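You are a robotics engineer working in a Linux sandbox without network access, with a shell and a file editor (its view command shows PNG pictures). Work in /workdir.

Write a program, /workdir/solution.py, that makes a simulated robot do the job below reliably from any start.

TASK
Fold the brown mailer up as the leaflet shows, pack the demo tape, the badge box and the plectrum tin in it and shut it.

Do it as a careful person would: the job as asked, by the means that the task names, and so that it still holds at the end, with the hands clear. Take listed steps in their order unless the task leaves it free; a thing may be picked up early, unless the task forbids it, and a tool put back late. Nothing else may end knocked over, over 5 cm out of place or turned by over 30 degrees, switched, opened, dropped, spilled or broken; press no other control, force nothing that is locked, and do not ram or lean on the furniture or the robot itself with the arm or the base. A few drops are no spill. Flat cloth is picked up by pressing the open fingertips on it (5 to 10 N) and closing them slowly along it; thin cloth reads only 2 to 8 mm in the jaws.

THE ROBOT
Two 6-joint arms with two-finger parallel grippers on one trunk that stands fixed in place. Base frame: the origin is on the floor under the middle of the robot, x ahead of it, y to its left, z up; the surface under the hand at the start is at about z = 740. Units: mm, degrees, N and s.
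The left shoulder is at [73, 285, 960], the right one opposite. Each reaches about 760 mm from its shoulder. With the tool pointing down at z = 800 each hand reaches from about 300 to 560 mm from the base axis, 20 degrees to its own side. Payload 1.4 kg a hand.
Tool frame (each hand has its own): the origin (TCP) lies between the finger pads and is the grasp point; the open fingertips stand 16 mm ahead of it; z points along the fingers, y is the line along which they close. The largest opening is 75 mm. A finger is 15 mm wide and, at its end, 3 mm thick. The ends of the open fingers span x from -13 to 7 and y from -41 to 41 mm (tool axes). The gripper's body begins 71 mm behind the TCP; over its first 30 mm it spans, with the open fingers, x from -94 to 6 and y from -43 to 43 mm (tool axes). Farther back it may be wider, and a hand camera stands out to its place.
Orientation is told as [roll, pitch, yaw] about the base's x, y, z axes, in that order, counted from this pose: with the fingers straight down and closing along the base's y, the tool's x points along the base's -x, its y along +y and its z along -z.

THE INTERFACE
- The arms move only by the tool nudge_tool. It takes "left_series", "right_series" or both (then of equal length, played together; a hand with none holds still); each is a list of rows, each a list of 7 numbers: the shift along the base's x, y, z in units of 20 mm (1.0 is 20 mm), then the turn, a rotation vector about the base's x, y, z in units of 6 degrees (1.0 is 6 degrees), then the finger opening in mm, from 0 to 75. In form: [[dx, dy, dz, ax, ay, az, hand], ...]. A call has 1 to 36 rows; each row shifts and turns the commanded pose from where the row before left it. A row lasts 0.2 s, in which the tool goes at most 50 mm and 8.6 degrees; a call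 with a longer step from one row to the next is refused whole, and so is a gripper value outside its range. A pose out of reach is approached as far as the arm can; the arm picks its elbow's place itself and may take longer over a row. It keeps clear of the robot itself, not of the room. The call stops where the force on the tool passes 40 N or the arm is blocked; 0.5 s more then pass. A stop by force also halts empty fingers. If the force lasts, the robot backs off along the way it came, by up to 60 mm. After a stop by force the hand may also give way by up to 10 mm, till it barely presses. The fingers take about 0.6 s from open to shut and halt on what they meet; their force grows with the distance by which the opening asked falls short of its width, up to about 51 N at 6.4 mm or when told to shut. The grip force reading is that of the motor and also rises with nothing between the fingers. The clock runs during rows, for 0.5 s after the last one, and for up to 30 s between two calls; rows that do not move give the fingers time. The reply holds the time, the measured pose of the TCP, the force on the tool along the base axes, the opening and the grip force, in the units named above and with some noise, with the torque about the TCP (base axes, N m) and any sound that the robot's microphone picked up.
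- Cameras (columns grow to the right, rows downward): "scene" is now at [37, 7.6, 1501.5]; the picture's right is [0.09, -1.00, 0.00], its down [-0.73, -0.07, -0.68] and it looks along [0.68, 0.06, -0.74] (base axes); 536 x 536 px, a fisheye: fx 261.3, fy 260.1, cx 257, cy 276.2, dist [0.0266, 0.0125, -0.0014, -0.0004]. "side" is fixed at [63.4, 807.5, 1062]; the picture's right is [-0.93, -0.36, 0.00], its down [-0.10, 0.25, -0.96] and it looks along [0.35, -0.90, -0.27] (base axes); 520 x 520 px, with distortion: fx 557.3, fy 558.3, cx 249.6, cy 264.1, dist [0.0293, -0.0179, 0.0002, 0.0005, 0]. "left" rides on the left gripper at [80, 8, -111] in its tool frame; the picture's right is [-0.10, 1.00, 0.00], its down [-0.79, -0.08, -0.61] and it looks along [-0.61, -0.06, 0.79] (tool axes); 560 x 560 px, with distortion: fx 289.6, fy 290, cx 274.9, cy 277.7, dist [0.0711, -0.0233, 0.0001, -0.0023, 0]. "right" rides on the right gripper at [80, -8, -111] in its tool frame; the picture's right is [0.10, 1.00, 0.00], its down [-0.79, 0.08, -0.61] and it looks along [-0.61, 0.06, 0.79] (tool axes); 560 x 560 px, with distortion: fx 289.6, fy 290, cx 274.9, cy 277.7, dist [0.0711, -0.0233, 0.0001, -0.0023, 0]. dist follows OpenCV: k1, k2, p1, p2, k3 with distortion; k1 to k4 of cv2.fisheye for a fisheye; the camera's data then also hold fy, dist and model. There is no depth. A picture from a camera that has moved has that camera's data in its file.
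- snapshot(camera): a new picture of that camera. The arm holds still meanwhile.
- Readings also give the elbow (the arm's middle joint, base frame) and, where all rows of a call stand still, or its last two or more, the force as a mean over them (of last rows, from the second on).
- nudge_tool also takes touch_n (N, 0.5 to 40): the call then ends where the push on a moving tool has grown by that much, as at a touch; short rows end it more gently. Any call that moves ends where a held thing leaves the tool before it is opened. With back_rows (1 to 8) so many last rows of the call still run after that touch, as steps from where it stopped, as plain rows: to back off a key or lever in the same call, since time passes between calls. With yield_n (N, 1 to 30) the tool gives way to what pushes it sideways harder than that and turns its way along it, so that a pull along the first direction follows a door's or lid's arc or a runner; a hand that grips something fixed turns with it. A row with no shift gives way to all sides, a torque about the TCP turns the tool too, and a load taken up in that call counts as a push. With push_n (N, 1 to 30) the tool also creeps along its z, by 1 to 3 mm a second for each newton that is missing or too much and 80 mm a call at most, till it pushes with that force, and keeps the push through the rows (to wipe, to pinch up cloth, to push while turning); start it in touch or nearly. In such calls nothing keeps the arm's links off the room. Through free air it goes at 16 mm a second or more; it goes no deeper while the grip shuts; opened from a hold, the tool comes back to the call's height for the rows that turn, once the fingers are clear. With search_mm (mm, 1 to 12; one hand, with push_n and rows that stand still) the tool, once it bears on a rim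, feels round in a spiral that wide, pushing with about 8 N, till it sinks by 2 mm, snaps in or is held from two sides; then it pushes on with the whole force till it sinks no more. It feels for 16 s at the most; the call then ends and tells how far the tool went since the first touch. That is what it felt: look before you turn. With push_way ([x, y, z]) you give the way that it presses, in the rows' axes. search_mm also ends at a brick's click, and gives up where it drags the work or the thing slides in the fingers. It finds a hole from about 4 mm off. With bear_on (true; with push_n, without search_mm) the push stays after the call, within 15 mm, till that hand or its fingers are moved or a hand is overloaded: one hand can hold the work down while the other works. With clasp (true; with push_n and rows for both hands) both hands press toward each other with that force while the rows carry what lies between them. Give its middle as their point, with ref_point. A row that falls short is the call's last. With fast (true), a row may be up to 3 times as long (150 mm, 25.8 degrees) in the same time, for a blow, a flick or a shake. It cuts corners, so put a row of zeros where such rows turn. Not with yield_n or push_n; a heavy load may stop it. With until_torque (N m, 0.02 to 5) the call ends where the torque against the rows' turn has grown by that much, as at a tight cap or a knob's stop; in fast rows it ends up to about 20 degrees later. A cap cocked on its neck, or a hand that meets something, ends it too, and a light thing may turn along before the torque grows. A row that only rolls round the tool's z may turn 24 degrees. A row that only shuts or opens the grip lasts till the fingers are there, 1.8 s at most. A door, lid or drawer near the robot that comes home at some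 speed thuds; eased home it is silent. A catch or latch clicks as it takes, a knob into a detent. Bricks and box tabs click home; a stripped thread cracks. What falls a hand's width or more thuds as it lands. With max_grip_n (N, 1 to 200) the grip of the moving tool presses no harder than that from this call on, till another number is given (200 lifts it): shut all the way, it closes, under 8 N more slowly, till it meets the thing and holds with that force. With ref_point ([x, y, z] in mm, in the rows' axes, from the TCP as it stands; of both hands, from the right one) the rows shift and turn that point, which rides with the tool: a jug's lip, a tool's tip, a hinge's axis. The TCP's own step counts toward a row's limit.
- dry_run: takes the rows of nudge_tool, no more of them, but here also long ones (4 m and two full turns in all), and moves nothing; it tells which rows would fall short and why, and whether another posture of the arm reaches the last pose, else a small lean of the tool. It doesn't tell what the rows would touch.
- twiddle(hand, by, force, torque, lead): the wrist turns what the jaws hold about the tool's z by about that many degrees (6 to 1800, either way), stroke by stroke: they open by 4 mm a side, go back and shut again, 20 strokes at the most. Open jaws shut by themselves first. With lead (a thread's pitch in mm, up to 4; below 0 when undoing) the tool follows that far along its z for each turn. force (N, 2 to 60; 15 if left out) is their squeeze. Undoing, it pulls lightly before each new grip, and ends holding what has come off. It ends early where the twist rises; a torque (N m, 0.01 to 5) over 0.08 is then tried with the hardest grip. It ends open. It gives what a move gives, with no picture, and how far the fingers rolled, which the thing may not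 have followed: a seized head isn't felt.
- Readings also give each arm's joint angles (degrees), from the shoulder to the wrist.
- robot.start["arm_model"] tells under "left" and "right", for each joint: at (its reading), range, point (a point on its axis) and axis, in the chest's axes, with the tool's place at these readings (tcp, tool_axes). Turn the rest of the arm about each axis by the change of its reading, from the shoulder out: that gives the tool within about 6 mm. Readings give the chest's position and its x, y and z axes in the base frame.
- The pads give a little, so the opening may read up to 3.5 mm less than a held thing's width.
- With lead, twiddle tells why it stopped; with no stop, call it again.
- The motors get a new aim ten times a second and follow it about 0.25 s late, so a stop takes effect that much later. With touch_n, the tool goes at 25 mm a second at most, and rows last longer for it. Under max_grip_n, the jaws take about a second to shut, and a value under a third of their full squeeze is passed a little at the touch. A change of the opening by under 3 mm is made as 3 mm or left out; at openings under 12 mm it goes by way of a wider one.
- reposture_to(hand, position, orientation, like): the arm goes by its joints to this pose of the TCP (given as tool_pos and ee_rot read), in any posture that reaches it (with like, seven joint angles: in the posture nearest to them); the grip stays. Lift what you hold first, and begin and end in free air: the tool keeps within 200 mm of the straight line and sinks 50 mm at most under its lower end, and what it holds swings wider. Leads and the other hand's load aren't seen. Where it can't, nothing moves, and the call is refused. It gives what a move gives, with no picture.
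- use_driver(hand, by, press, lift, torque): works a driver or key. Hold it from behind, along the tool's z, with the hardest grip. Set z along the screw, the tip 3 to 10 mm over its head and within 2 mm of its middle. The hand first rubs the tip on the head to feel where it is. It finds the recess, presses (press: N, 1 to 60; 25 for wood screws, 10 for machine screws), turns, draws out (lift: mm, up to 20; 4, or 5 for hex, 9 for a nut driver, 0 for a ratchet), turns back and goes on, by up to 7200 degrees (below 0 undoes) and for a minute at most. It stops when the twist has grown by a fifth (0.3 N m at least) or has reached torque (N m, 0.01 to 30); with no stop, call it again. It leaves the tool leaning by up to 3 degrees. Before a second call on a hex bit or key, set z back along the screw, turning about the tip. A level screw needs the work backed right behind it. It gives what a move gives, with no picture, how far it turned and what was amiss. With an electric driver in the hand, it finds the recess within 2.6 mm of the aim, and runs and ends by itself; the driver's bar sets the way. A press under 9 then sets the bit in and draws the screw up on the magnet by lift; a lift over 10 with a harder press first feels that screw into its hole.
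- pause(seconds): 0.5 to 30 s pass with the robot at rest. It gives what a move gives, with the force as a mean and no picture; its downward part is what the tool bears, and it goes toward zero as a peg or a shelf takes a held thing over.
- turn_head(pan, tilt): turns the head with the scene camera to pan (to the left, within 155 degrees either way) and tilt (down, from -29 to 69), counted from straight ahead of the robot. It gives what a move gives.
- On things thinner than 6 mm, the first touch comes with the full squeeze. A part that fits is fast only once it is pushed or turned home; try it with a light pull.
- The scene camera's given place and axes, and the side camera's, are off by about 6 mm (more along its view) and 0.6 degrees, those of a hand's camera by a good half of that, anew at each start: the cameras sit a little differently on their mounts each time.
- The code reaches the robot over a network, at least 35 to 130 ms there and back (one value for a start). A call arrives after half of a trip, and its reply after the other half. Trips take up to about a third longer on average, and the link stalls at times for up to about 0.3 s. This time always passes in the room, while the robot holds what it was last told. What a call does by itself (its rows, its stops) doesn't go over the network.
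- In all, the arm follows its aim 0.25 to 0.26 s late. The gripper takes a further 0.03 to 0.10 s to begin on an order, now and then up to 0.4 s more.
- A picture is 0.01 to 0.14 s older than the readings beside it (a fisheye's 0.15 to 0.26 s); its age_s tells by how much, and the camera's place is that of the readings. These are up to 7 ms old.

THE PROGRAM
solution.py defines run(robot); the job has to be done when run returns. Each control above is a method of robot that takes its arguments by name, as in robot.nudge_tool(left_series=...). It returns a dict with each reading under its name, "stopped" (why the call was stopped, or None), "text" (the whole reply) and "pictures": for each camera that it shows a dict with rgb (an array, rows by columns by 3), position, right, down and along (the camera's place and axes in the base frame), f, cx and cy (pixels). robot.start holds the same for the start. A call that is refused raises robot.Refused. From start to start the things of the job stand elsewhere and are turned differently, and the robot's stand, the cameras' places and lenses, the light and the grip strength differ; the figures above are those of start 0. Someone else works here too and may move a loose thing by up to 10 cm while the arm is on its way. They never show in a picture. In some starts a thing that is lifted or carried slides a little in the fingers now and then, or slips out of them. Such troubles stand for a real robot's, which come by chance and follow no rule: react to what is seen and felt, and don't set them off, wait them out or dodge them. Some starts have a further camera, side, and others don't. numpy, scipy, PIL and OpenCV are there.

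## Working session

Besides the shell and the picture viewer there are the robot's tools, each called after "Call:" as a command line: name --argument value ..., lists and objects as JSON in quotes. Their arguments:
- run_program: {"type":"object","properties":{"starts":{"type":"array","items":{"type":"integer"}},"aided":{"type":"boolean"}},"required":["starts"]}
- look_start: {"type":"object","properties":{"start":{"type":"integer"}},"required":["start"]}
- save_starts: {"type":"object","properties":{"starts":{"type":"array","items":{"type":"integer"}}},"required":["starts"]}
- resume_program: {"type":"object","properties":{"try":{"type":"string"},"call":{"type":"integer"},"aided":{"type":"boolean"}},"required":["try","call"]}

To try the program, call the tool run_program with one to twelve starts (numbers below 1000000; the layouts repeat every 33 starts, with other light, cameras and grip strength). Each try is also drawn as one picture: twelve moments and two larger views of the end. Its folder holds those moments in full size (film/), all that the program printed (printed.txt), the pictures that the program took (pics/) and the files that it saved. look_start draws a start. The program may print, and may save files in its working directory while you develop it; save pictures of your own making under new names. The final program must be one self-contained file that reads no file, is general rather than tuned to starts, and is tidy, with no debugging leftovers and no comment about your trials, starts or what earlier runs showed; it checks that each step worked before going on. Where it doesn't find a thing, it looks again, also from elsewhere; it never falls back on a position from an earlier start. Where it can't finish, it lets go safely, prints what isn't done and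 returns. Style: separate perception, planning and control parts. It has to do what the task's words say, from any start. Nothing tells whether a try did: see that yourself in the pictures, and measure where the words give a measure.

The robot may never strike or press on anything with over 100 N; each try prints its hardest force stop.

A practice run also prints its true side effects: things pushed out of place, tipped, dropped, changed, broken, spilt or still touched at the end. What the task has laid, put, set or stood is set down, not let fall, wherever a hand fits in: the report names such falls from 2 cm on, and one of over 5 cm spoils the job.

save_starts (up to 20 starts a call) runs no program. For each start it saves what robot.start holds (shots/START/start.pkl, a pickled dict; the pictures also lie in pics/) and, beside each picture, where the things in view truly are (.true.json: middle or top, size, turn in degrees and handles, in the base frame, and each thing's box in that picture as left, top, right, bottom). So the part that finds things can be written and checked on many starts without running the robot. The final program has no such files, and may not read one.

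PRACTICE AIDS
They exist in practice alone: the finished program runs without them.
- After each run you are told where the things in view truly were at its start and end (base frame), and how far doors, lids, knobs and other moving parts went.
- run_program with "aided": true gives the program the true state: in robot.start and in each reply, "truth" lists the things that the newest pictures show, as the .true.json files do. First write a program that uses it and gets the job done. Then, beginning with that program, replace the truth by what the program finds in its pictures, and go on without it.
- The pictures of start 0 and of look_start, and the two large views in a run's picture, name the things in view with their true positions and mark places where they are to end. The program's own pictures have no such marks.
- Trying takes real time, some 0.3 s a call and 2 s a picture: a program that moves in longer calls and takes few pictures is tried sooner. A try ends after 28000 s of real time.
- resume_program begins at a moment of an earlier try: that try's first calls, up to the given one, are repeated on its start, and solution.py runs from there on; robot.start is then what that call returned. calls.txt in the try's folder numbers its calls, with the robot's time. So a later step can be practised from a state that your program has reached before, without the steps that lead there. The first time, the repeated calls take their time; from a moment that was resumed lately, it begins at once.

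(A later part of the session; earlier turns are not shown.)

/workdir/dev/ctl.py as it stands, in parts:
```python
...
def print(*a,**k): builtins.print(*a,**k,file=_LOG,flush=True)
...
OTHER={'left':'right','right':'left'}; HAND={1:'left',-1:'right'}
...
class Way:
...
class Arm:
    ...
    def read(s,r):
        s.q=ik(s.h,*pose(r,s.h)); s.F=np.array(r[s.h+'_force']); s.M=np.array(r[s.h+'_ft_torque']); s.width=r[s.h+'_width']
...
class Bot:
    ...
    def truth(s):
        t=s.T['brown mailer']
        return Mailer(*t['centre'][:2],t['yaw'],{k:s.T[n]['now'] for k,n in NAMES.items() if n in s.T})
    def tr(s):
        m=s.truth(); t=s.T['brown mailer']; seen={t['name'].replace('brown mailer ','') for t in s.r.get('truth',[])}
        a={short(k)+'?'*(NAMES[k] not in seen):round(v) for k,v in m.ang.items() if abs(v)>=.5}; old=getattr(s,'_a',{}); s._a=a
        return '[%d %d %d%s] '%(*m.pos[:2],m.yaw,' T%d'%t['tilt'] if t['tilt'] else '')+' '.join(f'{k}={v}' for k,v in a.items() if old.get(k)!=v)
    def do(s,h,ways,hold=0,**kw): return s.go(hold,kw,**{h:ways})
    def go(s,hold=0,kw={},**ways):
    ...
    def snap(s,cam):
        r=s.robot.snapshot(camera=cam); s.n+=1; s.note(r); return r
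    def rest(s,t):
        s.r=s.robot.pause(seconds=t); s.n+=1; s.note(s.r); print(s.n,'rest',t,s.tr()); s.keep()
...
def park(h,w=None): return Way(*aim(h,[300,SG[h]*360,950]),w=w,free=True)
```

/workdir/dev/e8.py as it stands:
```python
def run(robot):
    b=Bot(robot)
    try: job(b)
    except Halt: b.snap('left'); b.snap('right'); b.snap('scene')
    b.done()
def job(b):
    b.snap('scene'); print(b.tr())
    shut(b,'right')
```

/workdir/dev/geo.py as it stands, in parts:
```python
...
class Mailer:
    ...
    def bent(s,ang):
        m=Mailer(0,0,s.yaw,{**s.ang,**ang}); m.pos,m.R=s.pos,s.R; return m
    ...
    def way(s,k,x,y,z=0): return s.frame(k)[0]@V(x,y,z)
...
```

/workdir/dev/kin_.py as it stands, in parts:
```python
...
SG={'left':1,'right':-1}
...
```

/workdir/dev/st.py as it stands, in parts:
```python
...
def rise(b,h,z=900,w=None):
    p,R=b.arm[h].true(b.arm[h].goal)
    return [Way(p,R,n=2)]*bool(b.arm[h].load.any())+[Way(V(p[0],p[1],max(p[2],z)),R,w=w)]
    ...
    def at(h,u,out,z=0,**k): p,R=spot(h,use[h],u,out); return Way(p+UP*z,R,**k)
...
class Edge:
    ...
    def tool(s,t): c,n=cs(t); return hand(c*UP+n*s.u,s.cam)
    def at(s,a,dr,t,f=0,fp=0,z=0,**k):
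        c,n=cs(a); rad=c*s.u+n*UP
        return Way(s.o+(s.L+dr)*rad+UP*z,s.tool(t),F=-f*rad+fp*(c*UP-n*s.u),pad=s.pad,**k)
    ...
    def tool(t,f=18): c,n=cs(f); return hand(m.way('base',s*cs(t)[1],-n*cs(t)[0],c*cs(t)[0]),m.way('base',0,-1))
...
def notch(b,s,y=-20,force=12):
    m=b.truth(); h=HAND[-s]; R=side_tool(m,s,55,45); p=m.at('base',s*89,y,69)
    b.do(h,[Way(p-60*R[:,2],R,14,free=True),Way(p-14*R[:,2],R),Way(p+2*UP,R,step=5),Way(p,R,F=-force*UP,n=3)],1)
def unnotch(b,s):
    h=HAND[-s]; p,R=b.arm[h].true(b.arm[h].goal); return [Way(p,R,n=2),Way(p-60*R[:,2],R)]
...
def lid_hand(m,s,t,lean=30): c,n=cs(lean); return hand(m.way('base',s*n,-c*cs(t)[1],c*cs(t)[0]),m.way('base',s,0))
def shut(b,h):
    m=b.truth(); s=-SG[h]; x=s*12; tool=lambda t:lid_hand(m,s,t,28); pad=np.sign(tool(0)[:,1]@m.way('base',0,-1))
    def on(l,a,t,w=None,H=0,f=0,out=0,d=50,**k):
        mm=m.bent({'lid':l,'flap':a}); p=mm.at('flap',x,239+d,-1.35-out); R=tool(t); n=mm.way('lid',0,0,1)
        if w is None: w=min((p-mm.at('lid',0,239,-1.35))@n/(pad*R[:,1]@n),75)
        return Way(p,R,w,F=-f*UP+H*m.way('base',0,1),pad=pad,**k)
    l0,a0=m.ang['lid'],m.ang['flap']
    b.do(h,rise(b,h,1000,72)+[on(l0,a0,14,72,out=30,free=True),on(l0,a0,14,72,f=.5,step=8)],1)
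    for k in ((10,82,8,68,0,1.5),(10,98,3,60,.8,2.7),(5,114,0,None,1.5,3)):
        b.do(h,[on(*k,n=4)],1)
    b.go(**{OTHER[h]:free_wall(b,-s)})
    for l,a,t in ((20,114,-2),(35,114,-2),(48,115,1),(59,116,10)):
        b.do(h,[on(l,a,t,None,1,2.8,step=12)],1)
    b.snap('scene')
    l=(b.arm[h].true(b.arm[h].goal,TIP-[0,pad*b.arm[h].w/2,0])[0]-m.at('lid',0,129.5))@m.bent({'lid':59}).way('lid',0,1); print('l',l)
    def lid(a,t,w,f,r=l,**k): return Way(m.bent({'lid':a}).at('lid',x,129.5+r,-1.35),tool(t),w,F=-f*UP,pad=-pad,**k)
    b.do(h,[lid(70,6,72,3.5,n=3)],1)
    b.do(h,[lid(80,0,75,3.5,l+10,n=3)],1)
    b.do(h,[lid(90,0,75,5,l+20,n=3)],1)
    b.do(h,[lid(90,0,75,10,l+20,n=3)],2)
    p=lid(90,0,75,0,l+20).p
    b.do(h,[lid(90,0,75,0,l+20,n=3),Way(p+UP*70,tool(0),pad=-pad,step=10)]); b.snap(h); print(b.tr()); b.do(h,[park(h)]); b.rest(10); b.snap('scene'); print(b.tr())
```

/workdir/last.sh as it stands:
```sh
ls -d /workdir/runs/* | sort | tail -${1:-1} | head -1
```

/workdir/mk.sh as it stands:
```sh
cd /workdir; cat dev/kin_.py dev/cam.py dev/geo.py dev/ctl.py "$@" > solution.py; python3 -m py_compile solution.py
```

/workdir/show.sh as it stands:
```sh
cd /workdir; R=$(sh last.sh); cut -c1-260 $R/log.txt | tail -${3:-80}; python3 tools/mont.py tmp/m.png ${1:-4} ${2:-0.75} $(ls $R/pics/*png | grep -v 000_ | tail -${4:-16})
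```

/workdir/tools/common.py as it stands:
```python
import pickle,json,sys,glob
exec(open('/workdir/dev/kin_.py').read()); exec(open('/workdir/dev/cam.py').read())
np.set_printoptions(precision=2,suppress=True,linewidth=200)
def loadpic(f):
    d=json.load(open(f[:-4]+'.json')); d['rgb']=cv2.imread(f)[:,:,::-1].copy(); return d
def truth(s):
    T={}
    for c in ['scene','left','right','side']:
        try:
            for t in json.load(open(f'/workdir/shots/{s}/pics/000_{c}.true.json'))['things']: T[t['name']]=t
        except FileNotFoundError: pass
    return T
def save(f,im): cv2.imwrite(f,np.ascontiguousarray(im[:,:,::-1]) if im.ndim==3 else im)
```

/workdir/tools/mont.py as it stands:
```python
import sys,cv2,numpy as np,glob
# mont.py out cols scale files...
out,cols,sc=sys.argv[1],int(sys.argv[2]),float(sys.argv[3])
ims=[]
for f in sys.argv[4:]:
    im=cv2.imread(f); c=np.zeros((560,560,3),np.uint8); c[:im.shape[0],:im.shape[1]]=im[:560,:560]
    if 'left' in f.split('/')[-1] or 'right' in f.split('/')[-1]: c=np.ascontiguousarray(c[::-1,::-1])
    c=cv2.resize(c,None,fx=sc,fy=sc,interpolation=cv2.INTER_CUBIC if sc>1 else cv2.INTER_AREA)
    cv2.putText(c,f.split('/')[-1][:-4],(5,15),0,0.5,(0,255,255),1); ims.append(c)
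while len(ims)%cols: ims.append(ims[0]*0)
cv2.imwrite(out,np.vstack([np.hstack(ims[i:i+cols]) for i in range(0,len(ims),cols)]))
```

Call:
resume_program --try "058_start31" --call 192 --aided true

```text
start 31: the program ran to its end; ended at 523 s after 20 calls; force stops 0; side effects: none; picture: runs/063_start31/film.png
truly, at the start (base frame, mm): brown mailer middle [425.0, -23.0, 741.0], turned -86.0 degrees; demo tape middle [535.0, 317.0, 775.0], turned -55.0 degrees; brown mailer inside top [429.0, -23.0, 743.0], turned -86.0 degrees; badge box middle [358.0, -341.0, 749.0], turned 90.0 degrees; plectrum tin middle [563.0, -209.0, 748.0], turned 96.0 degrees; brown mailer left front ear middle [326.0, 82.0, 741.0], turned to -0.0 degrees (shut 90.0, open 0.0); brown mailer left outer wall middle [416.0, 104.0, 741.0], turned to -0.0 degrees (shut 90.0, open 0.0); brown mailer left wall top middle [413.0, 144.0, 741.0], turned to 0.0 degrees (shut 90.0, open 0.0); brown mailer front wall middle [333.0, -30.0, 741.0], turned to -0.0 degrees (shut 90.0, open 0.0); brown mailer left inner wall middle [410.0, 183.0, 741.0], turned to 0.0 degrees (shut 90.0, open 0.0); brown mailer right front ear middle [342.0, -142.0, 741.0], turned to -0.0 degrees (shut 90.0, open 0.0); brown mailer right inner wall middle [441.0, -229.0, 741.0], turned to 0.0 degrees (shut 90.0, open 0.0); brown mailer right wall top middle [438.0, -190.0, 741.0], turned to 0.0 degrees (shut 90.0, open 0.0); brown mailer right outer wall middle [435.0, -150.0, 741.0], turned to -0.0 degrees (shut 90.0, open 0.0); brown mailer left back ear middle [508.0, 96.0, 741.0], turned to 0.0 degrees (shut 90.0, open 0.0); brown mailer back wall middle [518.0, -16.0, 741.0], turned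 to -0.0 degrees (shut 90.0, open 0.0)
truly, at the end (base frame, mm): brown mailer middle [426.0, 7.0, 741.0], turned -80.0 degrees; demo tape middle [377.0, 469.0, 775.0], turned 21.0 degrees; badge box middle [341.0, -495.0, 749.0], turned -180.0 degrees; plectrum tin middle [445.0, -492.0, 748.0], turned 0.0 degrees; brown mailer left wall top middle [411.0, 94.0, 815.0], turned to 83.5 degrees (shut 90.0, open 0.0); brown mailer left lid wing middle [409.0, 84.0, 830.0], turned to 91.6 degrees (shut 90.0, open 0.0); brown mailer left front ear middle [381.0, 88.0, 776.0], turned to 89.5 degrees (shut 90.0, open 0.0); brown mailer left outer wall middle [411.0, 97.0, 778.0], turned to 89.7 degrees (shut 90.0, open 0.0); brown mailer right lid wing middle [436.0, -70.0, 830.0], turned to 93.7 degrees (shut 90.0, open 0.0); brown mailer right wall top middle [441.0, -79.0, 815.0], turned to 87.1 degrees (shut 90.0, open 0.0); brown mailer right front ear middle [411.0, -84.0, 776.0], turned to 89.5 degrees (shut 90.0, open 0.0); brown mailer right outer wall middle [442.0, -83.0, 778.0], turned to 89.6 degrees (shut 90.0, open 0.0); brown mailer right inner wall middle [441.0, -76.0, 779.0], turned to 92.4 degrees (shut 90.0, open 0.0); brown mailer tuck flap middle [368.0, -3.0, 879.0], turned to 54.8 degrees (shut 90.0, open 0.0); brown mailer lid middle [440.0, 9.0, 851.0], turned to 47.9 degrees (shut 90.0, open 0.0); brown mailer front wall middle [371.0, -2.0, 778.0], turned to 90.4 degrees (shut 90.0, open 0.0)
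truly, parts that move: brown mailer left front ear turns from 90 (shut) to 0 (open) degrees: -0 at the start, -0 to 89.9 on the way, 89.5 at the end; brown mailer left outer wall turns from 90 (shut) to 0 (open) degrees: -0 at the start, -0 to 90.3 on the way, 89.7 at the end; brown mailer left wall top turns from 90 (shut) to 0 (open) degrees: 0 at the start, 0 to 84.1 on the way, 83.5 at the end; brown mailer front wall turns from 90 (shut) to 0 (open) degrees: -0 at the start, -0 to 90.4 on the way, 90.4 at the end; brown mailer left inner wall turns from 90 (shut) to 0 (open) degrees: 0 at the start, 0 to 96.3 on the way, 95.9 at the end; brown mailer right front ear turns from 90 (shut) to 0 (open) degrees: -0 at the start, -0 to 89.5 on the way, 89.5 at the end; brown mailer right inner wall turns from 90 (shut) to 0 (open) degrees: 0 at the start, 0 to 92.4 on the way, 92.4 at the end; brown mailer right wall top turns from 90 (shut) to 0 (open) degrees: 0 at the start, 0 to 87.1 on the way, 87.1 at the end
```

```bash
cd /workdir; sh show.sh 3 0.75
```

```text
resumed /workdir/runs/058_start31/state.pkl 192
[423 0 -90] front=90 back=89 lid=-9 flap=63 fear+?=90 bear+?=90 outer+?=90 top+?=87 inner+?=92 wing+=94 fear-=90 bear-=90 outer-=90 top-=84 inner-=96 wing-=92
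194 r(11,36,209) F(-1,3,1) e(-1,-2,-3) r(-0,-0,-0) w71.9 [423 0 -90] lid=-6 flap=64  
195 r(11,-3,185) F(1,3,3) e(-1,6,3) r(1,1,-0) w68.8 [423 0 -90] lid=12 flap=74  
196 r(12,-1,181) F(3,-3,7) e(-0,7,14) r(2,1,-1) w60.5 [423 0 -90] lid=11 flap=78  
197 r(13,4,180) F(2,-4,10) e(1,-1,20) r(1,1,-1) w47.7 [423 0 -90] lid=10 flap=80  
198 l(-378,-57,208) F(1,-1,-1) e(-1,-4,-0) r(0,-0,-0) w44.6 [430 3 -78] front=89 lid=15 flap=97 bear+=90 outer+=90 top+=87 inner+=92 fear-?=90 bear-?=90 outer-?=90 inner-?=96  
199 r(11,-35,139) F(1,2,3) e(2,1,-4) r(-0,-0,-0) w50.8 [440 5 -76] back=90 lid=35 flap=94  
200 r(9,-50,121) F(0,2,2) e(3,2,-1) r(0,-1,-0) w59.2 [441 6 -77] lid=48 flap=87  
201 r(7,-58,101) F(1,1,4) e(2,3,0) r(0,-1,-0) w68.5 [442 7 -77] back=91 lid=58  
202 r(7,-64,82) F(1,1,1) e(2,2,1) r(0,-1,-0) w68.5 [444 8 -77] lid=68 flap=86  
l 36.74375628749141
204 r(24,0,84) F(0,-0,2) e(3,1,-3) r(0,-1,-1) w71.6 [443 9 -78] lid=78 flap=63 fear-=90  
205 r(23,0,80) F(0,-0,1) e(2,2,-3) r(0,-1,-1) w74.7 [433 9 -79] lid=82 flap=62  
206 r(20,-3,78) F(-0,3,4) e(2,10,2) r(2,-0,-1) w74.7 [433 8 -79] front=90 lid=85 flap=58  
207 r(20,-5,75) F(1,3,8) e(2,7,-0) r(2,-1,-1) w74.7 [432 8 -79] lid=86 flap=54  
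208 r(20,-6,143) F(0,0,-1) e(2,-1,-3) r(-0,-1,-1) w74.4 [426 7 -80] lid=48 flap=55  
[426 7 -80] 
210 r(338,-189,209) F(-0,2,0) e(-2,-1,1) r(0,-0,0) w74.4 [426 7 -80] bear+?=90 outer-=90  
211 rest 10 [426 7 -80] 
[426 7 -80] 
END [426 7 -80] front=90 back=91 lid=48 flap=55 fear+?=90 bear+?=90 outer+=90 top+=87 inner+=92 wing+=94 fear-=90 bear-?=90 outer-=90 top-=84 inner-?=96 wing-=92 real 75 sim 523
```

```bash
cd /workdir; python3 - <<'EOF'
s=open('dev/st.py').read()
s=s[:s.index("def shut(b")]
s+='''def shut(b,h,err=ZERO):
    m=b.truth(); m.pos=m.pos+err; s=-SG[h]; x=s*5; tool=lambda t:lid_hand(m,s,t,28); pad=np.sign(tool(0)[:,1]@m.way('base',0,-1)); d=46
    def on(l,a,t=None,w=75,f=0,out=0,**k):
        mm=m.bent({'lid':l,'flap':a}); p=mm.at('flap',x,239+d,-1.35-out)
        if t is None: t=l-90+a/2; w=min(np.linalg.norm(p-mm.at('lid',x,239-d,-1.35)),75)
        return Way(p,tool(t),w,F=-f*UP,pad=pad,**k)
    l0,a0=m.ang['lid'],m.ang['flap']
    b.do(h,rise(b,h,1000,75)+[on(l0,a0,14,out=30,free=True),on(l0,a0,14,f=.5,step=8)],1)
    for k in ((l0+9,a0+8,12),(20,a0+10,3),(35,a0+8,-5),(46,a0+7)):
        b.do(h,[on(*k,f=1.5,step=12)],1)
    for l,a in ((45,85),(45,100),(47,114),(53,115),(60,115)):
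        b.do(h,[on(l,a,f=1.5,n=3)],1)
    b.snap('scene')
    def lid(a,t,w,f,**k): return Way(m.bent({'lid':a}).at('lid',x,239-d,-1.35),tool(t),w,F=-f*UP,pad=-pad,**k)
    b.do(h,[lid(68,17,51,3,n=3)],1)
    b.do(h,[lid(76,5,54,3.5,n=3)],1)
    b.do(h,[lid(78,2,75,3.5,n=3)],1)
    b.do(h,[lid(90,2,75,5,n=3)],1)
    b.do(h,[lid(90,2,75,8,n=3)],2)
    p=lid(90,2,75,0).p
    b.do(h,[lid(90,2,75,0,n=3),Way(p+UP*70,tool(2),pad=-pad,step=10)]); b.snap(h); print(b.tr()); b.do(h,[park(h)]); b.rest(10); b.snap('scene'); print(b.tr())
'''
open('dev/st.py','w').write(s)
EOF
sh mk.sh dev/st.py dev/e8.py
```

```text
(no output)
```

Call:
resume_program --try "060_start31" --call 194 --aided true

```text
start 31: the program ran to its end; ended at 529 s after 22 calls; force stops 0; side effects: none; picture: runs/064_start31/film.png
truly, at the start (base frame, mm): brown mailer middle [425.0, -23.0, 741.0], turned -86.0 degrees; demo tape middle [535.0, 317.0, 775.0], turned -55.0 degrees; brown mailer inside top [429.0, -23.0, 743.0], turned -86.0 degrees; badge box middle [358.0, -341.0, 749.0], turned 90.0 degrees; plectrum tin middle [563.0, -209.0, 748.0], turned 96.0 degrees; brown mailer left front ear middle [326.0, 82.0, 741.0], turned to -0.0 degrees (shut 90.0, open 0.0); brown mailer left outer wall middle [416.0, 104.0, 741.0], turned to -0.0 degrees (shut 90.0, open 0.0); brown mailer left wall top middle [413.0, 144.0, 741.0], turned to 0.0 degrees (shut 90.0, open 0.0); brown mailer front wall middle [333.0, -30.0, 741.0], turned to -0.0 degrees (shut 90.0, open 0.0); brown mailer left inner wall middle [410.0, 183.0, 741.0], turned to 0.0 degrees (shut 90.0, open 0.0); brown mailer right front ear middle [342.0, -142.0, 741.0], turned to -0.0 degrees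 (shut 90.0, open 0.0); brown mailer right inner wall middle [441.0, -229.0, 741.0], turned to 0.0 degrees (shut 90.0, open 0.0); brown mailer right wall top middle [438.0, -190.0, 741.0], turned to 0.0 degrees (shut 90.0, open 0.0); brown mailer right outer wall middle [435.0, -150.0, 741.0], turned to -0.0 degrees (shut 90.0, open 0.0); brown mailer left back ear middle [508.0, 96.0, 741.0], turned to 0.0 degrees (shut 90.0, open 0.0); brown mailer back wall middle [518.0, -16.0, 741.0], turned to -0.0 degrees (shut 90.0, open 0.0)
truly, at the end (base frame, mm): brown mailer middle [433.0, -1.0, 741.0], turned -91.0 degrees; demo tape middle [377.0, 469.0, 775.0], turned 21.0 degrees; badge box middle [341.0, -495.0, 749.0], turned -180.0 degrees; plectrum tin middle [445.0, -492.0, 748.0], turned 0.0 degrees; brown mailer right wall top middle [432.0, -89.0, 815.0], turned to 87.1 degrees (shut 90.0, open 0.0); brown mailer right lid wing middle [427.0, -79.0, 828.0], turned to 93.7 degrees (shut 90.0, open 0.0); brown mailer left lid wing middle [430.0, 78.0, 828.0], turned to 91.7 degrees (shut 90.0, open 0.0); brown mailer left wall top middle [435.0, 87.0, 815.0], turned to 83.6 degrees (shut 90.0, open 0.0); brown mailer left front ear middle [404.0, 87.0, 776.0], turned to 89.5 degrees (shut 90.0, open 0.0); brown mailer right outer wall middle [431.0, -92.0, 778.0], turned to 89.6 degrees (shut 90.0, open 0.0); brown mailer right inner wall middle [432.0, -85.0, 779.0], turned to 92.3 degrees (shut 90.0, open 0.0); brown mailer left outer wall middle [435.0, 90.0, 778.0], turned to 89.7 degrees (shut 90.0, open 0.0); brown mailer tuck flap middle [371.0, 0.0, 876.0], turned to 51.7 degrees (shut 90.0, open 0.0); brown mailer lid middle [446.0, -1.0, 849.0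], turned to 49.9 degrees (shut 90.0, open 0.0); brown mailer front wall middle [377.0, 0.0, 778.0], turned to 91.0 degrees (shut 90.0, open 0.0); brown mailer back wall middle [489.0, -2.0, 778.0], turned to 91.0 degrees (shut 90.0, open 0.0)
truly, parts that move: brown mailer left front ear turns from 90 (shut) to 0 (open) degrees: -0 at the start, -0 to 89.8 on the way, 89.5 at the end; brown mailer left outer wall turns from 90 (shut) to 0 (open) degrees: -0 at the start, -0 to 90.3 on the way, 89.7 at the end; brown mailer left wall top turns from 90 (shut) to 0 (open) degrees: 0 at the start, 0 to 84.1 on the way, 83.6 at the end; brown mailer front wall turns from 90 (shut) to 0 (open) degrees: -0 at the start, -0 to 91.1 on the way, 91 at the end; brown mailer left inner wall turns from 90 (shut) to 0 (open) degrees: 0 at the start, 0 to 96.3 on the way, 95.8 at the end; brown mailer right front ear turns from 90 (shut) to 0 (open) degrees: -0 at the start, -0 to -0 on the way, -0 at the end; brown mailer right inner wall turns from 90 (shut) to 0 (open) degrees: 0 at the start, 0 to 92.3 on the way, 92.3 at the end; brown mailer right wall top turns from 90 (shut) to 0 (open) degrees: 0 at the start, 0 to 87.1 on the way, 87.1 at the end
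```

```bash
cd /workdir; sh show.sh 3 0.75
```

```text
resumed /workdir/runs/060_start31/state.pkl 194
[424 -1 -90] front=90 back=89 lid=-9 flap=63 fear+?=90 bear+=90 outer+=90 top+=87 inner+=92 wing+=94 fear-?=90 bear-?=90 outer-?=90 top-=84 inner-?=96 wing-=92
196 r(4,39,208) F(-1,3,0) e(-1,-2,-2) r(-1,-0,-0) w75.0 [424 -1 -90] front?=90 lid=-7 bear-=90  
197 r(4,14,195) F(-1,2,0) e(-1,-3,-5) r(-1,-1,-0) w75.0 [424 -1 -90] back=90 lid=6 flap=68  
198 r(5,-27,172) F(-1,3,1) e(-0,-3,-4) r(-1,-1,-0) w75.0 [424 -1 -90] front=90 lid=25 flap=69 bear-?=90  
199 r(5,-50,150) F(-1,-0,2) e(-0,-2,-3) r(-0,-1,-0) w75.0 [424 -1 -90] lid=36  
200 r(4,-62,131) F(0,0,2) e(-1,-0,-1) r(0,-1,-0) w75.0 [424 -1 -90] back=91 lid=44 flap=71  
201 r(5,-60,121) F(0,2,1) e(0,-5,-2) r(-1,-1,-0) w70.1 [424 -1 -90] lid=49 flap=77  
202 r(5,-58,113) F(1,2,2) e(0,-8,-2) r(-2,-1,-0) w61.1 [428 -1 -90] lid=50 flap=86  
203 r(6,-60,105) F(-0,2,2) e(-0,-5,-1) r(-1,-0,0) w52.7 [441 1 -89] lid=56 flap=87  
204 r(6,-64,94) F(-1,2,1) e(0,-5,-2) r(-1,-0,0) w52.1 [443 1 -89] lid=62 flap=85 bear+?=90 fear-=90  
205 r(6,-68,80) F(-1,0,2) e(0,-6,-4) r(-1,-0,0) w51.8 [443 1 -89] lid=68 flap=84  
207 r(7,-25,93) F(1,-1,2) e(1,-5,-6) r(-1,-1,-0) w51.8 [444 1 -89] lid=75 flap=63 inner-=96  
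208 r(7,-24,85) F(1,-0,2) e(1,-2,-6) r(-1,-0,-0) w54.9 [443 1 -89] lid=81  
209 r(6,-21,81) F(0,-1,2) e(2,-2,-7) r(-0,-1,-0) w75.0 [439 -2 -90] lid=83 flap=62  
210 r(5,-22,76) F(1,-0,8) e(1,-1,1) r(-0,-1,-0) w75.0 [439 -2 -90] front=91 lid=86 flap=52  
211 r(5,-23,75) F(2,-0,9) e(1,-2,-0) r(-0,-1,-0) w75.0 [439 -2 -90] lid=87 flap=49  
212 r(5,-16,143) F(1,1,-1) e(0,-2,-2) r(-0,-0,-0) w75.0 [433 -1 -91] lid=50 flap=52  
[433 -1 -91] 
214 r(359,-126,209) F(1,3,0) e(-3,0,1) r(0,0,-0) w75.0 [433 -1 -91] outer-=90 inner-?=96  
215 rest 10 [433 -1 -91] 
[433 -1 -91] 
END [433 -1 -91] front=91 back=91 lid=50 flap=52 fear+?=90 bear+?=90 outer+=90 top+=87 inner+=92 wing+=94 fear-=90 bear-?=90 outer-=90 top-=84 inner-?=96 wing-=92 real 66 sim 529
```

```bash
cd /workdir; python3 - <<'EOF'
s=open('dev/st.py').read()
s=s.replace("s=-SG[h]; x=s*5; tool","s=-SG[h]; x=-s*12; tool")
s=s.replace("    l0,a0=m.ang['lid'],m.ang['flap']\n    b.do(h,rise(b,h,1000,75)","    l0,a0=m.ang['lid'],m.ang['flap']\n    notch(b,-s,-15,18)\n    b.do(h,rise(b,h,1000,75)")
s=s.replace("(35,a0+8,-5),(46,a0+7))","(32,a0+8,-5),(41,a0+8))")
s=s.replace("""    for l,a in ((45,85),(45,100),(47,114),(53,115),(60,115)):
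        b.do(h,[on(l,a,f=1.5,n=3)],1)""","""    for l,a,H in ((41,85,.8),(42,100,1.7),(45,114,2.5),(53,115,2.5),(60,115,2.5)):
        b.do(h,[on(l,a,f=2.2,H=H,n=3)],1)""")
s=s.replace("def on(l,a,t=None,w=75,f=0,out=0,**k)","def on(l,a,t=None,w=75,f=0,H=0,out=0,**k)").replace("return Way(p,tool(t),w,F=-f*UP,pad=pad,**k)\n    l0","return Way(p,tool(t),w,F=-f*UP+H*m.way('base',0,1),pad=pad,**k)\n    l0")
s=s.replace("    b.do(h,[lid(78,2,75,3.5,n=3)],1)\n","    b.go(1,**{h:[lid(78,2,75,3.5,n=3)],OTHER[h]:unnotch(b,-s)+[park(OTHER[h])]})\n")
s=s.replace("b.do(h,[Way(p-60*R[:,2],R,14,free=True)","b.do(h,[Way(p-60*R[:,2],R,16,free=True)")
open('dev/st.py','w').write(s)
EOF
sh mk.sh dev/st.py dev/e8.py
```

```text
(no output)
```

Call:
resume_program --try "060_start31" --call 194 --aided true

```text
start 31: the program ran to its end; ended at 534 s after 23 calls; force stops 0; side effects: none; picture: runs/065_start31/film.png
truly, at the start (base frame, mm): brown mailer middle [425.0, -23.0, 741.0], turned -86.0 degrees; demo tape middle [535.0, 317.0, 775.0], turned -55.0 degrees; brown mailer inside top [429.0, -23.0, 743.0], turned -86.0 degrees; badge box middle [358.0, -341.0, 749.0], turned 90.0 degrees; plectrum tin middle [563.0, -209.0, 748.0], turned 96.0 degrees; brown mailer left front ear middle [326.0, 82.0, 741.0], turned to -0.0 degrees (shut 90.0, open 0.0); brown mailer left outer wall middle [416.0, 104.0, 741.0], turned to -0.0 degrees (shut 90.0, open 0.0); brown mailer left wall top middle [413.0, 144.0, 741.0], turned to 0.0 degrees (shut 90.0, open 0.0); brown mailer front wall middle [333.0, -30.0, 741.0], turned to -0.0 degrees (shut 90.0, open 0.0); brown mailer left inner wall middle [410.0, 183.0, 741.0], turned to 0.0 degrees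 (shut 90.0, open 0.0); brown mailer right front ear middle [342.0, -142.0, 741.0], turned to -0.0 degrees (shut 90.0, open 0.0); brown mailer right inner wall middle [441.0, -229.0, 741.0], turned to 0.0 degrees (shut 90.0, open 0.0); brown mailer right wall top middle [438.0, -190.0, 741.0], turned to 0.0 degrees (shut 90.0, open 0.0); brown mailer right outer wall middle [435.0, -150.0, 741.0], turned to -0.0 degrees (shut 90.0, open 0.0); brown mailer left back ear middle [508.0, 96.0, 741.0], turned to 0.0 degrees (shut 90.0, open 0.0); brown mailer back wall middle [518.0, -16.0, 741.0], turned to -0.0 degrees (shut 90.0, open 0.0)
truly, at the end (base frame, mm): brown mailer middle [422.0, -3.0, 741.0], turned -90.0 degrees; demo tape middle [377.0, 469.0, 775.0], turned 21.0 degrees; badge box middle [341.0, -495.0, 749.0], turned -180.0 degrees; plectrum tin middle [445.0, -492.0, 748.0], turned 0.0 degrees; brown mailer right wall top middle [422.0, -91.0, 815.0], turned to 87.1 degrees (shut 90.0, open 0.0); brown mailer left wall top middle [422.0, 84.0, 814.0], turned to 91.6 degrees (shut 90.0, open 0.0); brown mailer right front ear middle [391.0, -91.0, 777.0], turned to 89.5 degrees (shut 90.0, open 0.0); brown mailer left front ear middle [390.0, 84.0, 777.0], turned to 89.5 degrees (shut 90.0, open 0.0); brown mailer right outer wall middle [422.0, -94.0, 778.0], turned to 89.6 degrees (shut 90.0, open 0.0); brown mailer right inner wall middle [422.0, -87.0, 779.0], turned to 92.3 degrees (shut 90.0, open 0.0); brown mailer left outer wall middle [422.0, 88.0, 778.0], turned to 89.6 degrees (shut 90.0, open 0.0); brown mailer right lid wing middle [424.0, -81.0, 785.0], turned to 93.8 degrees (shut 90.0, open 0.0); brown mailer left lid wing middle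 [424.0, 75.0, 785.0], turned to 91.7 degrees (shut 90.0, open 0.0); brown mailer lid middle [422.0, -3.0, 812.0], turned to 91.4 degrees (shut 90.0, open 0.0); brown mailer front wall middle [365.0, -4.0, 778.0], turned to 89.3 degrees (shut 90.0, open 0.0); brown mailer tuck flap middle [368.0, -4.0, 777.0], turned to 88.2 degrees (shut 90.0, open 0.0)
truly, parts that move: brown mailer left front ear turns from 90 (shut) to 0 (open) degrees: -0 at the start, -0 to 90 on the way, 89.5 at the end; brown mailer left outer wall turns from 90 (shut) to 0 (open) degrees: -0 at the start, -0 to 90.3 on the way, 89.6 at the end; brown mailer left wall top turns from 90 (shut) to 0 (open) degrees: 0 at the start, 0 to 92.7 on the way, 91.6 at the end; brown mailer front wall turns from 90 (shut) to 0 (open) degrees: -0 at the start, -0 to 89.6 on the way, 89.3 at the end; brown mailer left inner wall turns from 90 (shut) to 0 (open) degrees: 0 at the start, 0 to 96.3 on the way, 87.8 at the end; brown mailer right front ear turns from 90 (shut) to 0 (open) degrees: -0 at the start, -0 to 89.5 on the way, 89.5 at the end; brown mailer right inner wall turns from 90 (shut) to 0 (open) degrees: 0 at the start, 0 to 92.3 on the way, 92.3 at the end; brown mailer right wall top turns from 90 (shut) to 0 (open) degrees: 0 at the start, 0 to 87.1 on the way, 87.1 at the end
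```

```bash
cd /workdir; sh show.sh 3 0.75
```

```text
resumed /workdir/runs/060_start31/state.pkl 194
[424 -1 -90] front=90 back=89 lid=-9 flap=63 fear+?=90 bear+=90 outer+=90 top+=87 inner+=92 wing+=94 fear-?=90 bear-?=90 outer-?=90 top-=84 inner-?=96 wing-=92
196 l(-93,-20,59) F(-3,-1,17) e(-3,-5,-10) r(-2,1,1) w17.1 [424 -2 -90] bear+?=90 outer+?=90 top+?=87 inner+?=92 fear-=90 bear-=90 outer-=90 top-=92 inner-=88  
197 r(-12,39,207) F(-1,2,0) e(1,-2,-2) r(-0,-1,-0) w75.0 [424 -2 -90] lid=-6 flap=64  
198 r(-14,15,197) F(-1,3,1) e(-1,-3,-3) r(-1,-0,-0) w75.0 [424 -2 -90] lid=6 flap=67  
199 r(-13,-28,171) F(-2,2,2) e(0,-4,-5) r(-1,-1,-0) w75.0 [424 -2 -90] back=90 lid=25 flap=70  
200 r(-12,-44,156) F(0,-1,1) e(1,-0,-2) r(-0,-1,-0) w75.0 [424 -2 -90] back?=90 lid=33 top+=87 top-=93  
201 r(-13,-56,141) F(0,1,0) e(-0,-0,-1) r(0,-1,-0) w75.0 [424 -2 -90] lid=40  
202 r(-13,-54,128) F(-1,2,1) e(0,-3,-4) r(-1,-1,-0) w71.0 [424 -2 -90] lid=44 flap=82  
203 r(-11,-47,119) F(-0,1,2) e(2,-3,-2) r(-1,-0,-0) w61.1 [424 -2 -90] lid=46 flap=96  
204 r(-10,-41,107) F(0,-1,2) e(3,-4,-3) r(-1,-1,-0) w52.7 [424 -2 -90] lid=50 flap=111  
205 r(-10,-45,92) F(-1,-1,2) e(3,-5,-4) r(-1,-1,-0) w52.7 [424 -2 -90] lid=59  
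206 r(-10,-48,79) F(-1,-1,0) e(3,-5,-5) r(-1,-1,-0) w52.7 [424 -2 -90] lid=66  
208 r(-11,-5,95) F(1,-2,3) e(2,-5,-4) r(-1,-1,-0) w49.3 [424 -2 -90] lid=70 flap=104  
209 r(-12,-6,85) F(0,-1,1) e(1,-3,-6) r(-0,-1,-0) w52.4 [424 -2 -90] lid=80 flap=99  
210 r(-12,-4,82) F(1,-1,1) e(2,-1,-6) r(-0,-1,-0) w75.0 l(-363,-125,209) F(0,-0,-0) e(0,-2,-0) r(-0,-0,-0) w15.8 [423 -3 -90] lid=81 flap=98 inner+=92 bear-?=90 top-=92  
211 r(-12,-7,71) F(0,2,6) e(2,-3,-5) r(-0,-1,-1) w75.0 [422 -3 -90] front=89 lid=91 flap=88  
212 r(-12,-7,70) F(1,1,7) e(2,-3,-5) r(-0,-1,-1) w75.0 [422 -3 -90]   
213 r(-14,-5,143) F(0,0,-0) e(0,-1,-2) r(-0,-0,-0) w75.0 [422 -3 -90]   
[422 -3 -90] back?=91
215 r(355,-123,210) F(-1,2,0) e(-2,-1,1) r(0,0,0) w75.0 [422 -3 -90] outer+=90  
216 rest 10 [422 -3 -90] 
[422 -3 -90] 
END [422 -3 -90] front=89 back?=91 lid=91 flap=88 fear+?=90 bear+?=90 outer+=90 top+=87 inner+=92 wing+=94 fear-=90 bear-?=90 outer-=90 top-=92 inner-=88 wing-=92 real 57 sim 534
```

View /workdir/runs/065_start31/film.png

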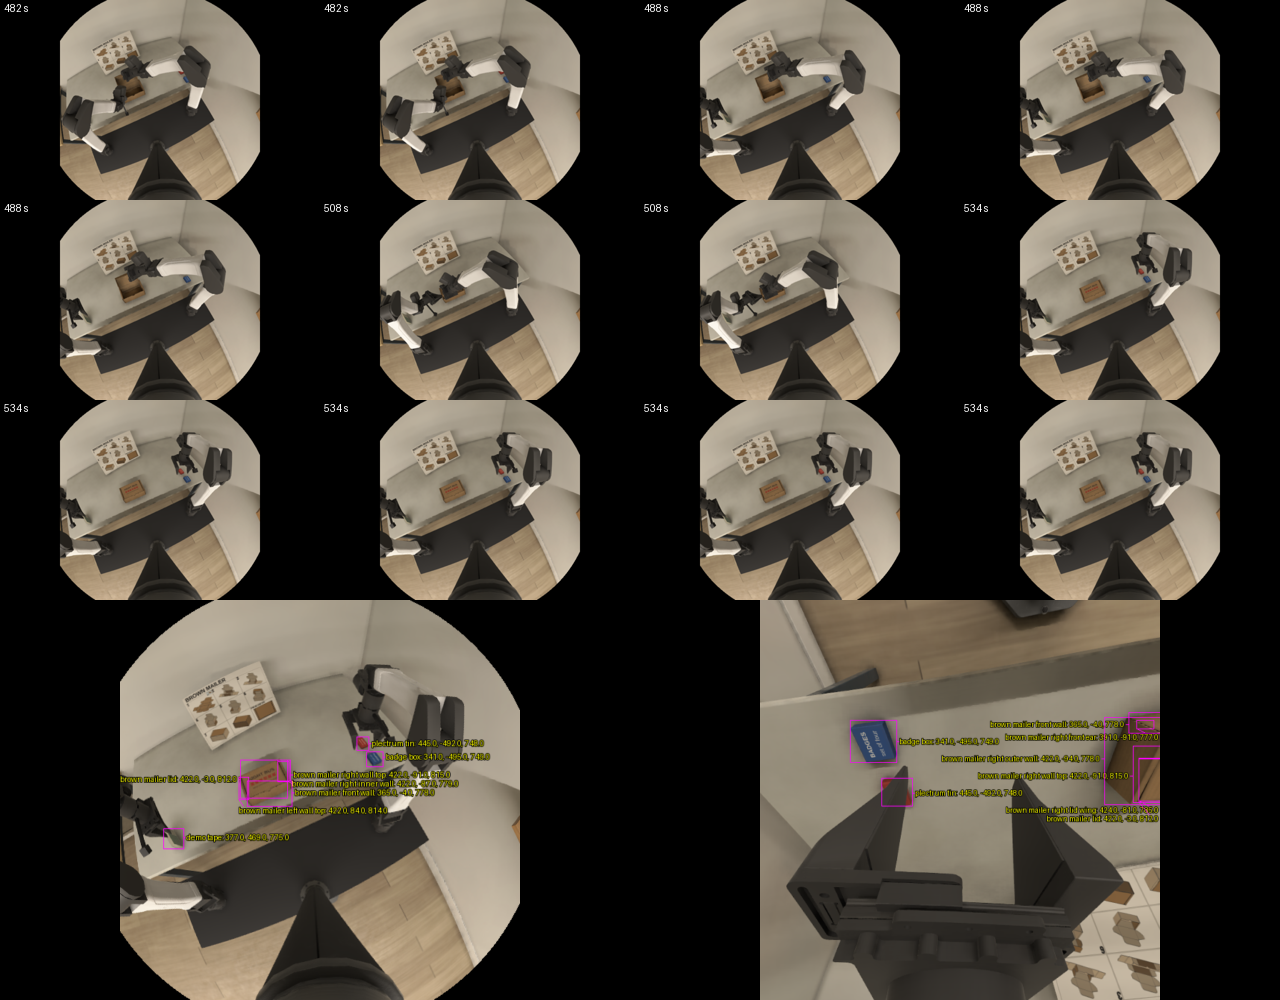

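```bash
cd /workdir; python3 - <<'EOF'
exec(open('tools/common.py').read())
T=truth(31)
for k,t in T.items():
    if 'wall' in k or 'ear' in k or 'wing' in k: continue
    print(k,{a:b for a,b in t.items() if a not in('name','box')})
for s in range(33):
    T=truth(s); f=lambda n:('%4d %4d %4d'%(*T[n]['centre'][:2],T[n]['yaw']) if n in T else '      ?       ')
    print(s,f('brown mailer'),'|',f('demo tape'),'|',f('badge box'),'|',f('plectrum tin'),[k for k in T if not any(w in k for w in('mailer','demo','badge','plectrum'))])
EOF
```

```text
brown mailer {'centre': [425.0, -23.0, 741.0], 'size': [181.0, 113.0, 3.0], 'yaw': -86.0, 'tilt': 0, 'foot_top_z': [740.0, 743.0]}
demo tape {'centre': [535.0, 317.0, 775.0], 'size': [110.0, 17.0, 70.0], 'yaw': -55.0, 'tilt': 0, 'foot_top_z': [740.0, 810.0]}
brown mailer inside {'top': [429.0, -23.0, 743.0], 'size': [137.0, 86.0], 'yaw': -86.0}
badge box {'centre': [358.0, -341.0, 749.0], 'size': [58.0, 50.0, 18.0], 'yaw': 90.0, 'tilt': 0, 'foot_top_z': [740.0, 758.0]}
plectrum tin {'centre': [563.0, -209.0, 748.0], 'size': [62.0, 42.0, 17.0], 'yaw': 96.0, 'tilt': 0, 'foot_top_z': [740.0, 757.0]}
0  351 -104 -109 |  315  322  -53 |  414 -403 -108 |  431 -503  -37 []
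1  424   29   52 |  439  297  -47 |  295 -312  138 |  546 -347   52 []
2  305 -168 -119 |  292  231  -52 |  287 -526   32 |  479 -536   40 []
3  338  -43  -92 |  496  245 -115 |  417 -446  152 |  428 -288  144 []
4  448  -73  111 |  440  376  -56 |  223 -347  157 |  409 -310  -97 []
5  392 -114 -111 |  472  291  -86 |  475 -306  123 |  487 -443   -3 []
6  420   97 -114 |  488  415 -113 |  318 -329 -169 |  438 -154  125 []
7  419  142 -132 |  341  376  -97 |  549 -192   79 |  415 -286   51 []
8  359   60  -91 |  398  386 -100 |  272 -245   69 |  244 -351   52 []
9  491  159  178 |  420  445  -78 |  504 -325    2 |  303 -123  -79 []
10  260   15  -89 |  422  324  -79 |  454 -234  -63 |  213 -385   77 []
11  341 -173   95 |  460  161  -81 |  316 -474  -58 |  439 -566    1 []
12  475   -1  163 |  356  215  -83 |  373 -391 -104 |  585 -425  106 []
13  408   77    6 |  469  474  -79 |  336 -187  -54 |  514 -131  -92 []
14  441  -41  156 |  320  246  -92 |  595 -288  109 |  410 -418  -73 []
15  402    8 -106 |  538  387  -91 |  587 -323 -105 |  456 -254   50 []
16  477   11 -143 |  419  324  -64 |  328 -456  -21 |  347 -257   55 []
17  453   12 -163 |  421  356  -58 |  322 -183   43 |  550 -342 -107 []
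18  469   50  -23 |  420  395  -78 |  347 -252  -80 |  527 -235   46 []
19  475 -191  -32 |  486  314 -103 |  400 -389   74 |  659 -475   25 []
20  483 -103   92 |  487  357 -109 |  274 -334 -122 |  373 -411 -139 []
21  340    2 -103 |  452  256  -68 |  449 -215  -70 |  525 -346  -16 []
22  387  -36 -126 |  404  284 -107 |  303 -313 -133 |  455 -330   22 []
23  392   71 -122 |  460  353 -105 |  294 -349  -82 |  237 -252 -140 []
24  375  -11  -93 |  527  198 -108 |  365 -383   19 |  608 -230   92 []
25  440   27  -48 |  471  370  -91 |  550 -248 -151 |  439 -346  109 []
26  325   -2  -42 |  333  431  -89 |  252 -240   19 |  536 -248  -59 []
27  381 -120 -113 |  394  293 -104 |  386 -530    6 |  445 -375   95 []
28  275  -23 -101 |  333  278  -95 |  290 -343  -31 |  635 -273  -30 []
29  498   76  -29 |  306  341  -87 |  437 -159  112 |  558 -236  -75 []
30  302   21  -56 |  454  337  -40 |  261 -300  160 |  359 -360   34 []
31  425  -23  -86 |  535  317  -55 |  358 -341   90 |  563 -209   96 []
32  345 -134 -171 |  282  204  -56 |  186 -470  175 |  405 -522 -153 []
```

```bash
cd /workdir; ls; ls dev tools; wc -l dev/*.py; cat mk.sh last.sh show.sh
```

```text
__pycache__
dev
last.sh
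mk.sh
pics
runs
shots
show.sh
solution.py
start0
tmp
tools
dev:
base.py
cam.py
ctl.py
e1.py
e2.py
e3.py
e4.py
e5.py
e6.py
e7.py
e8.py
e9.py
flat.py
geo.py
kin.py
kin_.py
st.py

tools:
chk.py
common.py
kin0.py
mont.py
ortho.py
summ.py
   52 dev/base.py
   32 dev/cam.py
  137 dev/ctl.py
   35 dev/e1.py
   21 dev/e2.py
   32 dev/e3.py
   27 dev/e4.py
   40 dev/e5.py
   25 dev/e6.py
   30 dev/e7.py
    8 dev/e8.py
   13 dev/e9.py
   45 dev/flat.py
   41 dev/geo.py
   50 dev/kin.py
   37 dev/kin_.py
  263 dev/st.py
  888 total
cd /workdir; cat dev/kin_.py dev/cam.py dev/geo.py dev/ctl.py "$@" > solution.py; python3 -m py_compile solution.py
ls -d /workdir/runs/* | sort | tail -${1:-1} | head -1
cd /workdir; R=$(sh last.sh); cut -c1-260 $R/log.txt | tail -${3:-80}; python3 tools/mont.py tmp/m.png ${1:-4} ${2:-0.75} $(ls $R/pics/*png | grep -v 000_ | tail -${4:-16})
```

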